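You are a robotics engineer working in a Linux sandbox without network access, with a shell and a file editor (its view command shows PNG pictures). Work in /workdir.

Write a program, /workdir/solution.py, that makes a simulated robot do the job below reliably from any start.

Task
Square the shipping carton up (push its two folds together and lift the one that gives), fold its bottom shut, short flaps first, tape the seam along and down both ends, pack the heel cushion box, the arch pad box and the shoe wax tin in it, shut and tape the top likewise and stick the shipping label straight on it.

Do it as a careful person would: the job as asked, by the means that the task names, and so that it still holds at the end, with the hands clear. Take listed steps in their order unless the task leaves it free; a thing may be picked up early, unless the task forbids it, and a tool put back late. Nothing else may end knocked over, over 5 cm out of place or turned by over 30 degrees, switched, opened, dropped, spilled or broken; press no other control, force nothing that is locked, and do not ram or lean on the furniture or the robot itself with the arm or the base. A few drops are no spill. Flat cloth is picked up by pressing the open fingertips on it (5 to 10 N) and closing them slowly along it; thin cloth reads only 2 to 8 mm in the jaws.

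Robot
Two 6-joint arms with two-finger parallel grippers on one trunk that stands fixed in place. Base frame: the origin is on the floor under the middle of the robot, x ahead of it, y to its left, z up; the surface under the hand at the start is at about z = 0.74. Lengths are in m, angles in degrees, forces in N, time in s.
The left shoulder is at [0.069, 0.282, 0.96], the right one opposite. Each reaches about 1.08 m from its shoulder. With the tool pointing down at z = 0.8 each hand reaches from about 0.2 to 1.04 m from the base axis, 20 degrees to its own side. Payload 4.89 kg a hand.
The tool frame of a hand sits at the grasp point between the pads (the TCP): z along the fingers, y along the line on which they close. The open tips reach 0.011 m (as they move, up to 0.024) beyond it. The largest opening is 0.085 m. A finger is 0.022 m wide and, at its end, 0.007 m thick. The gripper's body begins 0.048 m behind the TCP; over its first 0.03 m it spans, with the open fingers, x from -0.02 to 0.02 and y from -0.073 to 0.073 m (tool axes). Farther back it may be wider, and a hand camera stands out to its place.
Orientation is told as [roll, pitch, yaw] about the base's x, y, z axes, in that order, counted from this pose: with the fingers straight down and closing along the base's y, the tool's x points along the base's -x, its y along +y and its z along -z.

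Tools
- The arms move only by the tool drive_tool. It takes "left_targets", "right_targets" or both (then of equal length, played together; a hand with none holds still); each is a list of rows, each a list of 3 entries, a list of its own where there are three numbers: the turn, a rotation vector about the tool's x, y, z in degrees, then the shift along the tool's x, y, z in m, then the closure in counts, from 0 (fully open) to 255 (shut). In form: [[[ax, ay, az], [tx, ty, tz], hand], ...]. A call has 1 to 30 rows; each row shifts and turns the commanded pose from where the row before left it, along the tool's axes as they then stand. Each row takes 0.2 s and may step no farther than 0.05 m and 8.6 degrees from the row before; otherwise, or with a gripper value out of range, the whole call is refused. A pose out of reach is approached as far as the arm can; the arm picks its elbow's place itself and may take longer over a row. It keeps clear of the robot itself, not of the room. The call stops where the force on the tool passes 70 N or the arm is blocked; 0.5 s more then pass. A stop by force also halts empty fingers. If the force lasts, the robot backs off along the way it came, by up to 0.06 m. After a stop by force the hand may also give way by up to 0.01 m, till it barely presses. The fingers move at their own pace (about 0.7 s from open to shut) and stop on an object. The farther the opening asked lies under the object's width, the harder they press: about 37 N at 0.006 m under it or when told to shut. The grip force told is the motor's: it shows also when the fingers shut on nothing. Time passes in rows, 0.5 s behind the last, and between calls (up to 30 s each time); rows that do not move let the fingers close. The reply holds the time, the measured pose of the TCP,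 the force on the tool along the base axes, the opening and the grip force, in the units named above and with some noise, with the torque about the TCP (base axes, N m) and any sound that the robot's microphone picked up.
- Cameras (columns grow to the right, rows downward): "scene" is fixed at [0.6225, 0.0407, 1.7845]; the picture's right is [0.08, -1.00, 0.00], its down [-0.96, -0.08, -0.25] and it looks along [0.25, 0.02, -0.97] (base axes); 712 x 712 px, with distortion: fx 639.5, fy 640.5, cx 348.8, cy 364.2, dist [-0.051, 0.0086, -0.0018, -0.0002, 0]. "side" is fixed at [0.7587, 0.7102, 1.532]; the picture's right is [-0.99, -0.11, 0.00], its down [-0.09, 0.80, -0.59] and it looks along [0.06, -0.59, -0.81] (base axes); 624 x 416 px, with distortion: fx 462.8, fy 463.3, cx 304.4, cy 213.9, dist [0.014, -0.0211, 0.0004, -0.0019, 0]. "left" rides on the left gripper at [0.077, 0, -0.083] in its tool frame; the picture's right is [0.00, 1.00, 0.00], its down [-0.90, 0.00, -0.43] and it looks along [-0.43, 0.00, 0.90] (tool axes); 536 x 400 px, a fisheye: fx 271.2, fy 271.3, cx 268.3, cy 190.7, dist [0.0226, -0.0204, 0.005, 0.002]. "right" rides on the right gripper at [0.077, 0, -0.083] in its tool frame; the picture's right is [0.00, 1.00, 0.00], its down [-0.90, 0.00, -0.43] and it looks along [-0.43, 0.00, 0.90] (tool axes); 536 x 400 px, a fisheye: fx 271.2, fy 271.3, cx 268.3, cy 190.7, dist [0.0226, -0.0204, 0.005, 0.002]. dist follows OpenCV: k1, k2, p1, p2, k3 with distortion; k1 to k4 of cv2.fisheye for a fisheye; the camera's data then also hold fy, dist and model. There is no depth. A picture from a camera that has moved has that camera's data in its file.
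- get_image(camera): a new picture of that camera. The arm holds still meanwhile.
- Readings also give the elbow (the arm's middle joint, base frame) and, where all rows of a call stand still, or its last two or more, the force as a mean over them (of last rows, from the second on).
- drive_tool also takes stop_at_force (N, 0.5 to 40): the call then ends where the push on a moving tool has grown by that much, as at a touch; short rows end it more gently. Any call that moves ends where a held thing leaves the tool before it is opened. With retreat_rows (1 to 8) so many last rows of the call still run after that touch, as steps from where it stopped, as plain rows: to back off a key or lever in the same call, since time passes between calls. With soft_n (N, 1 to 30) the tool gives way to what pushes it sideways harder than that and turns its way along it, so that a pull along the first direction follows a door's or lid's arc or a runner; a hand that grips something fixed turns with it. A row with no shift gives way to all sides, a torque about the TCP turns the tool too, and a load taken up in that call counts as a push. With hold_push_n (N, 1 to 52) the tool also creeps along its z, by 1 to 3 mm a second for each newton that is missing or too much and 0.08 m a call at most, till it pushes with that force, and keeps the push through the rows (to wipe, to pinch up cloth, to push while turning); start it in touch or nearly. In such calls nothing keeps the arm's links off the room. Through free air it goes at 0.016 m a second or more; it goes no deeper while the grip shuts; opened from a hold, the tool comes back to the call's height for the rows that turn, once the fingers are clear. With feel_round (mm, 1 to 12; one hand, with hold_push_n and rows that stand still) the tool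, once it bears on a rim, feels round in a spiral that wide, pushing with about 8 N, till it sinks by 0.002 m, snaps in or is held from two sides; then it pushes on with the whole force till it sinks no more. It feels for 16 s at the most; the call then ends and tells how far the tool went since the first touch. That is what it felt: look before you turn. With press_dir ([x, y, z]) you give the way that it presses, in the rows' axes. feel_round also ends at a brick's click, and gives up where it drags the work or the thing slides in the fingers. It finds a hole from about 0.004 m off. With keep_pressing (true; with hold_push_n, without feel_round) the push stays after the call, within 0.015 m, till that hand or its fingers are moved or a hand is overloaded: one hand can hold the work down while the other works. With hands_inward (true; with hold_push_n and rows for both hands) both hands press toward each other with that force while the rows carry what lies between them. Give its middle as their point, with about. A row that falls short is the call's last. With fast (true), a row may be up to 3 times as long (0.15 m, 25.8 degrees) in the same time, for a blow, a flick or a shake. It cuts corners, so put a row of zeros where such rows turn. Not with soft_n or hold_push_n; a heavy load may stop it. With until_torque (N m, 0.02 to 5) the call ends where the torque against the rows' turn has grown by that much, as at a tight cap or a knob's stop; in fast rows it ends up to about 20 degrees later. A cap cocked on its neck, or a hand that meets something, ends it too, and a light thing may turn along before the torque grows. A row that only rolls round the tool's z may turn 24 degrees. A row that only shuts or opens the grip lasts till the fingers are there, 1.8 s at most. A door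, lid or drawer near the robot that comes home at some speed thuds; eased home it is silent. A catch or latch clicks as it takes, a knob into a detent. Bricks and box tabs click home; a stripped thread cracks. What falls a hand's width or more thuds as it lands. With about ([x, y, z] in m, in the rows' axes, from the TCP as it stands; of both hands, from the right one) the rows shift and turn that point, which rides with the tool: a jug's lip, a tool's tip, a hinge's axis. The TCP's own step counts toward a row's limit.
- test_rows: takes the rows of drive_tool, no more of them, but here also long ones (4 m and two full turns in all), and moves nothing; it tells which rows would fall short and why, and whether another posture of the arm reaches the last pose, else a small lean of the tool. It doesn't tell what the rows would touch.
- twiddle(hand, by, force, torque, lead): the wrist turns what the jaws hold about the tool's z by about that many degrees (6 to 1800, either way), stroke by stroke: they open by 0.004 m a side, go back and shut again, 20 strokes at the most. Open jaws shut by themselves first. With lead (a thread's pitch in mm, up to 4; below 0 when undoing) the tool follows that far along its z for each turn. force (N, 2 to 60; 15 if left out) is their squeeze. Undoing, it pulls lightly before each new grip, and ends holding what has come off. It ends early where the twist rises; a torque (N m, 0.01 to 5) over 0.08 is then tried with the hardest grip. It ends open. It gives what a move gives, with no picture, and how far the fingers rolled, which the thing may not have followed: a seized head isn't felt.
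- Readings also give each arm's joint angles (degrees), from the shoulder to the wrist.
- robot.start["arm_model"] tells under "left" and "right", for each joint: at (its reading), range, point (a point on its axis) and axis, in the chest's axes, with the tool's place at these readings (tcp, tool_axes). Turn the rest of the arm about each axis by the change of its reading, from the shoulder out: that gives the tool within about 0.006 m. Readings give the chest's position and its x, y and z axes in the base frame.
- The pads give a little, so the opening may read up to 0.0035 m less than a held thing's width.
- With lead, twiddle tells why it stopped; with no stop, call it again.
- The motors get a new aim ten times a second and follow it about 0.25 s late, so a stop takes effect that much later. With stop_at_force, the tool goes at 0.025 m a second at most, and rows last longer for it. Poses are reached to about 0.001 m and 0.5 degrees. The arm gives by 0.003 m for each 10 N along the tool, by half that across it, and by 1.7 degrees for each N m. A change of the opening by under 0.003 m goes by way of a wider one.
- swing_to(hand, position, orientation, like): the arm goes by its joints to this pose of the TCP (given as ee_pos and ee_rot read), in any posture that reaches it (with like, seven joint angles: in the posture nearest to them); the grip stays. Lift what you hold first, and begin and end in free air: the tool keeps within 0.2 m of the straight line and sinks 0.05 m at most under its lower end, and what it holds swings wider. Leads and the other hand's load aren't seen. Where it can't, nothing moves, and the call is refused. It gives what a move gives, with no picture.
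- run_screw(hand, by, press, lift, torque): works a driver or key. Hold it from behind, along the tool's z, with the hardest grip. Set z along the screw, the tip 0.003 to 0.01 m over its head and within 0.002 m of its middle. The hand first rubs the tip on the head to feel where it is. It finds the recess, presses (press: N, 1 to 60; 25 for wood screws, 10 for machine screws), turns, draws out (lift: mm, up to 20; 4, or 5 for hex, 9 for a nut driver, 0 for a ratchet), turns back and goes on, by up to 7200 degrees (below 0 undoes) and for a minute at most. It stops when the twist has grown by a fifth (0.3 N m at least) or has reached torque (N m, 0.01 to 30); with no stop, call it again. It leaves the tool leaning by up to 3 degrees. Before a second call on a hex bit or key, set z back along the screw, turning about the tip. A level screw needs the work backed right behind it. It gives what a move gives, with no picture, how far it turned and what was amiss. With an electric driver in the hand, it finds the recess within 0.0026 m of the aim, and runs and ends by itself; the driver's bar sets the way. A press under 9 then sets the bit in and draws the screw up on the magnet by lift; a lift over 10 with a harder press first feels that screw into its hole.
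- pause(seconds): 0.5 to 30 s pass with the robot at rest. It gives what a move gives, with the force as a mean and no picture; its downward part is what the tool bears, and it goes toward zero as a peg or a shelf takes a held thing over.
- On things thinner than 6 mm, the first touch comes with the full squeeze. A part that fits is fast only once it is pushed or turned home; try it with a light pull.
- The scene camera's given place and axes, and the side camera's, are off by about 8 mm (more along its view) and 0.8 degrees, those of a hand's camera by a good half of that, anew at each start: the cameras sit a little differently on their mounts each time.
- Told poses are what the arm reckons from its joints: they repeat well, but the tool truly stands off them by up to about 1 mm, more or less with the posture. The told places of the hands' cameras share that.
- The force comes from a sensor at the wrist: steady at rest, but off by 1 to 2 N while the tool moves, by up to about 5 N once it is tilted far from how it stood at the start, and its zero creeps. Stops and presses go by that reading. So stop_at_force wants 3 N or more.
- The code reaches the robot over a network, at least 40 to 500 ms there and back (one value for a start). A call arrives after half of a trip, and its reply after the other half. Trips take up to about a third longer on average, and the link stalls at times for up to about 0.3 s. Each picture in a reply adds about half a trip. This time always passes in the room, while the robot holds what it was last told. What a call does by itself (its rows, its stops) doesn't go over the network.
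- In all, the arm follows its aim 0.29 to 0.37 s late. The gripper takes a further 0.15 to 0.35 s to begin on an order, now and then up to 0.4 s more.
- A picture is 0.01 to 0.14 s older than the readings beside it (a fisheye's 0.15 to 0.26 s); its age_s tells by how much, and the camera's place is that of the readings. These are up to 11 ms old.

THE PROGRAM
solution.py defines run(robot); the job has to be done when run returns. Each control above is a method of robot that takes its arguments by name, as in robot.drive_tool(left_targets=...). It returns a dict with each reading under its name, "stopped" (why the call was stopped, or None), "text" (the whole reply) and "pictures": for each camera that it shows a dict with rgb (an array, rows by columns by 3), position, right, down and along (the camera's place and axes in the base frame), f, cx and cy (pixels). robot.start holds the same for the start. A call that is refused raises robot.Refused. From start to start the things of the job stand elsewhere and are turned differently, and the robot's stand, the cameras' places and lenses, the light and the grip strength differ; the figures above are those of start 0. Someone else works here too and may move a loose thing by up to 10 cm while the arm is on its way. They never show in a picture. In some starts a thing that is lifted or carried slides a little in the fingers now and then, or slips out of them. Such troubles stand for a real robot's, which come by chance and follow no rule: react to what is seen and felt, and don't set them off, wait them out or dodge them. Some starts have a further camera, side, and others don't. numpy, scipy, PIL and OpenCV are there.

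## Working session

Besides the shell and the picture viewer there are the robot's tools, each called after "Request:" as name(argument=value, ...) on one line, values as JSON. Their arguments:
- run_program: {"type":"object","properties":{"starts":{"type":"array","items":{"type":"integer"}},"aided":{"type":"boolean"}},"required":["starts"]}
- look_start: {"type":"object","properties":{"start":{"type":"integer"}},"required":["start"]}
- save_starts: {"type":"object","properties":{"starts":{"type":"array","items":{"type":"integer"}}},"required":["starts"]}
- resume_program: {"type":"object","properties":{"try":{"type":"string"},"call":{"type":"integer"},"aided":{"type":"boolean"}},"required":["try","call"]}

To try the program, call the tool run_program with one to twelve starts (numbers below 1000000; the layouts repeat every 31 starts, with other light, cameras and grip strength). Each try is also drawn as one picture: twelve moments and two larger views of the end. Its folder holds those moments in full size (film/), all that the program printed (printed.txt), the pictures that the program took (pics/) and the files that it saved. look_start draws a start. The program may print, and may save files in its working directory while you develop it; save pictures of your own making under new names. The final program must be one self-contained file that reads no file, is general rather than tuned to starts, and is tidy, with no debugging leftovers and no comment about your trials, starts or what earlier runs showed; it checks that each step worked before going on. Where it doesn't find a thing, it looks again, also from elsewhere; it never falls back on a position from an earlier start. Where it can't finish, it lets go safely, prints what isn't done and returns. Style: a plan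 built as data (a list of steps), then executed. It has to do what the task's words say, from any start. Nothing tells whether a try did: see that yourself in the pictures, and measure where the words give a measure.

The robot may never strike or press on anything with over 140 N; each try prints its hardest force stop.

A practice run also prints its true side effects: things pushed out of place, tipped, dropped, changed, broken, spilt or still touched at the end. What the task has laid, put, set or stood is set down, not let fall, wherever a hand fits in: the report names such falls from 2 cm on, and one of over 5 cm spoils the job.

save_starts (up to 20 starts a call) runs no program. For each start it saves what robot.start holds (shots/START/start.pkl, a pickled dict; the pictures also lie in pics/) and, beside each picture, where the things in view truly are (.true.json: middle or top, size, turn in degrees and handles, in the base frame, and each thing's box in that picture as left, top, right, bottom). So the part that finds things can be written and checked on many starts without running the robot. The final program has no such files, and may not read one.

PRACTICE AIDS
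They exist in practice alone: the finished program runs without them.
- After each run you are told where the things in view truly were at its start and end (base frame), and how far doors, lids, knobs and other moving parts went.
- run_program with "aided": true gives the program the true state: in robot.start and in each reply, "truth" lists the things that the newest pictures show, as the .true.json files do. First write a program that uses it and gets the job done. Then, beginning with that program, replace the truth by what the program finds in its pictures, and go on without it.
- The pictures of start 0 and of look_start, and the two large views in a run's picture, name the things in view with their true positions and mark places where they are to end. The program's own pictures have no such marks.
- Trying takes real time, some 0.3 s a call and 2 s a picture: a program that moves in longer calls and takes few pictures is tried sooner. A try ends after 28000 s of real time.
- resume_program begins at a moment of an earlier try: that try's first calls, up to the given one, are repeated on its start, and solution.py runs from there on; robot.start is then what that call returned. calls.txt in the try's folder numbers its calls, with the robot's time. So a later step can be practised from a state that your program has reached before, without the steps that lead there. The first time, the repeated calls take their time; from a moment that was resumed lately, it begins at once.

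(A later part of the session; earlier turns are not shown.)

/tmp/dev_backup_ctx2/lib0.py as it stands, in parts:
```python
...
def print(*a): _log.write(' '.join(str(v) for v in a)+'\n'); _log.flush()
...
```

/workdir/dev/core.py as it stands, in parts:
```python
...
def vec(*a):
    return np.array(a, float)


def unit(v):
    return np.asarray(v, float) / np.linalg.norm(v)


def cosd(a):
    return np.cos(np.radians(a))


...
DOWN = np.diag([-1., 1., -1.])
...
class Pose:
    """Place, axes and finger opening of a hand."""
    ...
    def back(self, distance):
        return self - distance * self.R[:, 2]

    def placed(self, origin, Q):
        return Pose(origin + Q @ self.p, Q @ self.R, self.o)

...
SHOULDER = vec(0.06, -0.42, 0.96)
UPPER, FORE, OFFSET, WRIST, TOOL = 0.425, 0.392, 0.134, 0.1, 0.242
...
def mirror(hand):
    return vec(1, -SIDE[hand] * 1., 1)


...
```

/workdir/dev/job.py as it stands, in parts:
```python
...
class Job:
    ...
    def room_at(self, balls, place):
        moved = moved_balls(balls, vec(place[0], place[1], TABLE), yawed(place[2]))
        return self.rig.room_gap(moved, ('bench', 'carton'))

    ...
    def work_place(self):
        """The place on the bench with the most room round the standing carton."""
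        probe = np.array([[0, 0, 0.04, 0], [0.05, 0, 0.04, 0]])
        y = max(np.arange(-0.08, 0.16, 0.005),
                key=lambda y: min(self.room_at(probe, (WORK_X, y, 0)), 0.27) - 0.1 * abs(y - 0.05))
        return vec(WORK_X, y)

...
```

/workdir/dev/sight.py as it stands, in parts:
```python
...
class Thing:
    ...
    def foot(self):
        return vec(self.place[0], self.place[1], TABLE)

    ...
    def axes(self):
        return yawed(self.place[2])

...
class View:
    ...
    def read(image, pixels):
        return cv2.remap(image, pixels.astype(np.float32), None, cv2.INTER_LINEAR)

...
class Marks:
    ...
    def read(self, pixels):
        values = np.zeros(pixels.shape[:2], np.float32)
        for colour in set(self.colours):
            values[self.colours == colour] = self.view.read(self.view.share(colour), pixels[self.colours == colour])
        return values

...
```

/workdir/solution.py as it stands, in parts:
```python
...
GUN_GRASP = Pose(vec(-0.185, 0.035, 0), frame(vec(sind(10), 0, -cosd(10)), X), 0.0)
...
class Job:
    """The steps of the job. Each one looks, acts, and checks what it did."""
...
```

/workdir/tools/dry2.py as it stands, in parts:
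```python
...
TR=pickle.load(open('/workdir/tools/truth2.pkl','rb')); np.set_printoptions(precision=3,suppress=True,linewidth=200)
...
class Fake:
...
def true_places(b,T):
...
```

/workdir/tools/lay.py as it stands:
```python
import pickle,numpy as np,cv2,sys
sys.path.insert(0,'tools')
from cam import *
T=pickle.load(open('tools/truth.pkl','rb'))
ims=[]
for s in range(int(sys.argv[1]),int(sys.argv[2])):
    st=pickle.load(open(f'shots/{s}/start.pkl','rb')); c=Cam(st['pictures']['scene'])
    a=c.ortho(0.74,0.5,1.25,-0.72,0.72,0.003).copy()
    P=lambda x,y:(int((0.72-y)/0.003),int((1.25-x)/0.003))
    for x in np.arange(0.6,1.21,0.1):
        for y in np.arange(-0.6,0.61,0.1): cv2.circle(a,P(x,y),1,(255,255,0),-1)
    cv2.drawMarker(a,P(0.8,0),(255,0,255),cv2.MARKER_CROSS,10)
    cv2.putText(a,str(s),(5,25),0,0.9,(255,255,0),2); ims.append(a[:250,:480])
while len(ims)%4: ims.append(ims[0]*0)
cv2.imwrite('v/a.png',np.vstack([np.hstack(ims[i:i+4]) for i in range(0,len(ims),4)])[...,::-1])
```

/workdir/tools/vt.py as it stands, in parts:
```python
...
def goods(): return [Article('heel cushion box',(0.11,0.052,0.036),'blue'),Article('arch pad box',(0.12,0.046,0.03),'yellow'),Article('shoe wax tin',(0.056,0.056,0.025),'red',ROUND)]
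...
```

```bash
cd /workdir && cat > /tmp/t9.py <<'E'
exec(open('/workdir/tools/dry2.py').read().split("if __name__")[0])
for s in range(31):
    st=pickle.load(open(f'/workdir/shots/{s}/start.pkl','rb')); F=Fake(st); F.job=job=Job(F)
    if not true_places(job.bench,TR[s]): continue
    b=job.bench; w=job.work_place(); probe=np.array([[0, 0, 0.005, 0]])
    g=lambda y: job.room_at(probe,(0.74,y,0))
    print(s,'flat',job.carton.place[:3],'work',w,'gap %.3f'%g(w[1]),'clipped %.3f'%g(np.clip(w[1],0,0.09)),'gun',b.gun.place,'feeder',b.feeder.place[:3],'blue',b.goods['heel cushion box'].place[:3],'tin',b.goods['shoe wax tin'].place[:2])
E
python3 /tmp/t9.py | cut -c1-200; grep -A3 "== start" /tmp/d1.txt | grep -v "^--" | grep -v set_down | cut -c1-150 | head -0; grep "FAIL\|limit\|jump\|== start" /tmp/d1.txt | cut -c1-150
```

```text
0 flat [  0.82    0.004 -17.   ] work [0.74 0.02] gap 0.236 clipped 0.236 gun [ 0.934 -0.196 90.   ] feeder [  0.717  -0.301 -14.   ] blue [  0.872   0.438 136.   ] tin [0.762 0.323]
1 flat [0.788 0.03  0.   ] work [0.74 0.05] gap 0.278 clipped 0.278 gun [ 0.948 -0.242 90.516] feeder [ 0.709 -0.29   0.   ] blue [ 0.821  0.389 29.   ] tin [0.743 0.528]
2 flat [ 0.788 -0.02   0.   ] work [0.74 0.01] gap 0.249 clipped 0.249 gun [ 0.937 -0.259 90.607] feeder [ 0.709 -0.34   0.   ] blue [   0.853    0.449 -171.   ] tin [0.877 0.292]
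3 flat [ 0.788 -0.07   0.   ] work [ 0.74 -0.08] gap 0.250 clipped 0.182 gun [ 0.94  -0.312 90.   ] feeder [ 0.709 -0.39   0.   ] blue [  0.92    0.336 138.   ] tin [0.814 0.218]
4 flat [ 0.788 -0.07   0.   ] work [ 0.74  -0.045] gap 0.240 clipped 0.195 gun [ 0.914 -0.318 90.375] feeder [ 0.709 -0.39   0.   ] blue [  0.736   0.272 -81.   ] tin [0.893 0.298]
5 flat [0.788 0.08  0.   ] work [0.74 0.06] gap 0.240 clipped 0.240 gun [ 0.948 -0.156 90.634] feeder [ 0.709 -0.24   0.   ] blue [   0.757    0.486 -136.   ] tin [0.867 0.372]
6 flat [ 0.788 -0.07   0.   ] work [ 0.74 -0.08] gap 0.236 clipped 0.157 gun [ 0.926 -0.307 90.287] feeder [ 0.709 -0.39   0.   ] blue [  0.754   0.236 -63.   ] tin [0.895 0.308]
7 flat [0.802 0.001 9.   ] work [0.74 0.05] gap 0.290 clipped 0.290 gun [ 0.957 -0.192 87.   ] feeder [ 0.726 -0.318 -9.   ] blue [ 0.922  0.392 70.   ] tin [0.772 0.448]
8 flat [ 0.837  0.033 16.   ] work [0.74  0.025] gap 0.250 clipped 0.250 gun [ 0.951 -0.196 85.   ] feeder [ 0.696 -0.338 25.   ] blue [  0.968   0.394 108.   ] tin [0.817 0.346]
9 flat [ 0.745 -0.094 -6.   ] work [ 0.74 -0.07] gap 0.238 clipped 0.181 gun [ 0.944 -0.304 87.   ] feeder [  0.704  -0.373 -20.   ] blue [   0.743    0.345 -134.   ] tin [0.857 0.234]
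10 flat [ 0.76  -0.045  3.   ] work [ 0.74  -0.055] gap 0.245 clipped 0.191 gun [ 0.935 -0.31  92.438] feeder [ 0.724 -0.427 -5.   ] blue [   0.808    0.389 -167.   ] tin [0.843 0.234]
11 flat [ 0.815 -0.009  5.   ] work [0.74  0.035] gap 0.256 clipped 0.256 gun [ 1.003 -0.292 92.26 ] feeder [ 0.784 -0.286  2.   ] blue [   0.841    0.351 -110.   ] tin [0.991 0.296]
12 flat [ 0.776 -0.01  17.   ] work [ 0.74  -0.015] gap 0.241 clipped 0.226 gun [ 0.969 -0.25  90.889] feeder [ 0.726 -0.387  1.   ] blue [  0.706   0.305 -59.   ] tin [0.841 0.387]
13 flat [ 0.832 -0.089  1.   ] work [ 0.74 -0.07] gap 0.229 clipped 0.160 gun [ 0.93 -0.32 94.  ] feeder [ 0.688 -0.384 19.   ] blue [  0.897   0.321 122.   ] tin [0.762 0.236]
14 flat [0.838 0.08  0.   ] work [0.74 0.06] gap 0.240 clipped 0.240 gun [ 0.989 -0.163 90.   ] feeder [ 0.759 -0.24   0.   ] blue [   0.946    0.53  -177.   ] tin [0.954 0.371]
15 flat [0.788 0.08  0.   ] work [0.74 0.06] gap 0.240 clipped 0.240 gun [ 0.946 -0.158 91.041] feeder [ 0.709 -0.24   0.   ] blue [ 0.881  0.478 92.   ] tin [0.722 0.472]
16 flat [ 0.794 -0.089 27.   ] work [ 0.74 -0.05] gap 0.262 clipped 0.221 gun [ 0.935 -0.286 85.   ] feeder [ 0.678 -0.394 16.   ] blue [  0.836   0.24  -36.   ] tin [0.93  0.368]
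17 flat [ 0.792 -0.053 -1.   ] work [ 0.74  -0.025] gap 0.240 clipped 0.215 gun [ 0.965 -0.249 91.   ] feeder [ 0.726 -0.356  3.   ] blue [   0.742    0.417 -154.   ] tin [0.813 0.275]
18 flat [ 0.834  0.162 12.   ] work [0.74  0.155] gap 0.237 clipped 0.173 gun [ 0.94  -0.129 88.806] feeder [ 0.712 -0.153 11.   ] blue [ 0.926  0.434 -6.   ] tin [0.944 0.592]
19 flat [ 0.853  0.022 16.   ] work [0.74  0.025] gap 0.211 clipped 0.211 gun [ 0.939 -0.206 87.   ] feeder [ 0.689 -0.277 27.   ] blue [  0.725   0.427 178.   ] tin [0.719 0.268]
20 flat [ 0.813  0.038 -3.   ] work [0.74  0.035] gap 0.237 clipped 0.237 gun [ 0.934 -0.185 94.597] feeder [ 0.726 -0.262 -4.   ] blue [ 0.861  0.338 80.   ] tin [0.704 0.366]
21 flat [ 0.811 -0.072 -9.   ] work [ 0.74 -0.03] gap 0.251 clipped 0.252 gun [ 0.95  -0.302 90.461] feeder [  0.714  -0.342 -12.   ] blue [ 0.964  0.239 46.   ] tin [0.848 0.349]
22 flat [  0.797   0.058 -27.   ] work [0.74 0.06] gap 0.251 clipped 0.251 gun [ 0.942 -0.158 93.   ] feeder [  0.689  -0.253 -22.   ] blue [ 0.84   0.464 63.   ] tin [0.698 0.536]
23 flat [ 0.747  0.088 -7.   ] work [0.74 0.07] gap 0.269 clipped 0.269 gun [ 0.958 -0.141 88.316] feeder [ 0.722 -0.26   3.   ] blue [  0.695   0.466 -76.   ] tin [0.849 0.503]
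24 flat [  0.814   0.172 -13.   ] work [0.74  0.155] gap 0.193 clipped 0.128 gun [ 0.939 -0.08  89.26 ] feeder [ 0.715 -0.129 35.   ] blue [  0.818   0.618 130.   ] tin [0.697 0.516]
25 flat [ 0.788 -0.02   0.   ] work [0.74  0.035] gap 0.252 clipped 0.252 gun [ 0.912 -0.259 90.211] feeder [ 0.709 -0.34   0.   ] blue [  0.913   0.448 166.   ] tin [0.874 0.294]
26 flat [ 0.849 -0.011 23.   ] work [0.74  0.045] gap 0.251 clipped 0.251 gun [ 0.971 -0.232 86.   ] feeder [  0.69   -0.285 -20.   ] blue [   0.661    0.417 -109.   ] tin [0.812 0.365]
27 flat [ 0.843 -0.039  3.   ] work [ 0.74 -0.02] gap 0.232 clipped 0.214 gun [ 1.002 -0.255 89.   ] feeder [ 0.724 -0.323 13.   ] blue [0.879 0.239 4.   ] tin [0.867 0.398]
28 flat [ 0.818  0.119 -2.   ] work [0.74 0.14] gap 0.218 clipped 0.175 gun [ 0.937 -0.12  95.   ] feeder [  0.677  -0.138 -10.   ] blue [   0.7      0.561 -154.   ] tin [0.77  0.419]
29 flat [  0.812  -0.071 -40.   ] work [ 0.74 -0.01] gap 0.258 clipped 0.249 gun [ 0.952 -0.314 86.235] feeder [  0.69   -0.342 -34.   ] blue [ 0.867  0.302 59.   ] tin [0.73  0.384]
30 flat [ 0.838 -0.093  4.   ] work [ 0.74  -0.075] gap 0.242 clipped 0.198 gun [ 0.96  -0.303 77.09 ] feeder [ 0.672 -0.383  5.   ] blue [  0.933   0.338 147.   ] tin [0.846 0.205]
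== start 0
== start 1
== start 2
== start 3
   !! fold the long bottom flaps | fold_long_flaps 1330  {'left limit': array([  25.,   61.,    7.,   68.,   91., -105.])}
   FAIL fold the long bottom flaps a pose is out of reach for the left hand [('fold_long_flaps', 1331), ('travel', 349)]
== start 4
   FAIL fold the long bottom flaps a pose is out of reach for the left hand [('fold_long_flaps', 1331), ('travel', 349)]
== start 5
== start 6
   !! fold the long bottom flaps | fold_long_flaps 1330  {'left limit': array([  25.,   61.,    7.,   68.,   91., -105.])}
   FAIL fold the long bottom flaps a pose is out of reach for the left hand [('fold_long_flaps', 1331), ('travel', 349)]
== start 7
== start 8
   FAIL pack the heel cushion box there is no room for the arms [('pack', 1497), ('take', 57), ('take', 1345), ('approach', 990), ('<lambda>', 1345), 
== start 9
   FAIL fold the long bottom flaps a pose is out of reach for the left hand [('fold_long_flaps', 1331), ('travel', 349)]
== start 10
   FAIL fold the long bottom flaps a pose is out of reach for the left hand [('fold_long_flaps', 1331), ('travel', 349)]
== start 11
   FAIL tape the bottom a pose is out of reach for the right hand [('tape', 1397), ('take', 57), ('take', 1345), ('approach', 991), ('travel', 349)]
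== start 12
== start 13
   FAIL fold the long bottom flaps a pose is out of reach for the left hand [('fold_long_flaps', 1331), ('travel', 349)]
== start 14
   FAIL pack the heel cushion box there is no room for the arms [('pack', 1497), ('take', 57), ('take', 1345), ('approach', 990), ('<lambda>', 1345), 
== start 15
```

```bash
cd /workdir && cat > /tmp/t9.py <<'E'
exec(open('/workdir/tools/dry2.py').read().split("if __name__")[0])
def D(h,P):
    m=mirror(h); z=P.R[:,2]*m; d=P.p*m-TOOL*z-SHOULDER; q1=np.arctan2(d[1],d[0])-np.arcsin(OFFSET/np.hypot(d[0],d[1])); a,n=vec(np.cos(q1),np.sin(q1),0),vec(-np.sin(q1),np.cos(q1),0)
    e=unit(np.cross(z,n)); return np.hypot((d-WRIST*e)@a,d[2]-WRIST*e[2])
for s in range(31):
    st=pickle.load(open(f'/workdir/shots/{s}/start.pkl','rb')); F=Fake(st); F.job=job=Job(F)
    if not true_places(job.bench,TR[s]): continue
    b=job.bench; G=GUN_GRASP.placed(b.gun.foot()+Z*.029,b.gun.axes())
    d=[D('right',G),D('right',G.back(.09))]+[D('left',Pose(g.foot()+Z*z,DOWN,0)) for g in b.goods.values() for z in(.03,.12)]
    if max(d)>0.795: print(s,np.array(d),[round(g.place[2]) for g in b.goods.values()])
print(0.817*cosd(6.5),0.817*cosd(3))
print(st['arm_model']['left'])
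E
python3 /tmp/t9.py | cut -c1-1200; python3 tools/lay.py 16 31
```

```text
8 [0.727 0.737 0.8   0.811 0.725 0.736 0.651 0.664] [108, 108, 108]
11 [0.815 0.827 0.675 0.687 0.753 0.764 0.831 0.842] [-110, -110, -110]
14 [0.787 0.797 0.784 0.795 0.782 0.793 0.787 0.798] [-177, -177, -177]
18 [0.733 0.743 0.757 0.769 0.772 0.783 0.792 0.803] [-6, -6, -6]
21 [0.755 0.769 0.814 0.824 0.747 0.758 0.682 0.694] [46, 46, 46]
27 [0.797 0.808 0.73  0.742 0.71  0.722 0.698 0.71 ] [4, 4, 4]
0.8117482060877719 0.8158803298944868
{'at': [-4.19, 7.48, 0.0, 91.17, 98.6, 89.97, -4.16], 'range': [[-170.0, 170.0], [-95.0, 112.0], [0.0, 0.0], [2.0, 164.0], [-66.0, 273.0], [-170.0, 170.0], [-175.0, 175.0]], 'point': [[0.06, 0.42, 0.0], [0.0701, 0.2824, 0.0], [0.0701, 0.2824, 0.0], [0.1157, 0.4171, 0.4214], [0.5022, 0.4454, 0.3624], [0.5115, 0.3187, 0.3624], [0.6111, 0.326, 0.2623]], 'axis': [[0.0, 0.0, -1.0], [-0.0731, 0.9973, 0.0], [0.0, 0.0, 0.0], [-0.0731, 0.9973, 0.0], [0.0731, -0.9973, 0.0], [0.9973, 0.0731, -0.0009], [0.0008, 0.0006, 1.0]], 'slides': [False, False, False, False, False, False, False], 'tcp': [0.611, 0.3259, 0.1203], 'tool_axes': [[-1.0, -0.0006, 0.0008], [-0.0006, 1.0, -0.0006], [-0.0008, -0.0006, -1.0]]}
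```

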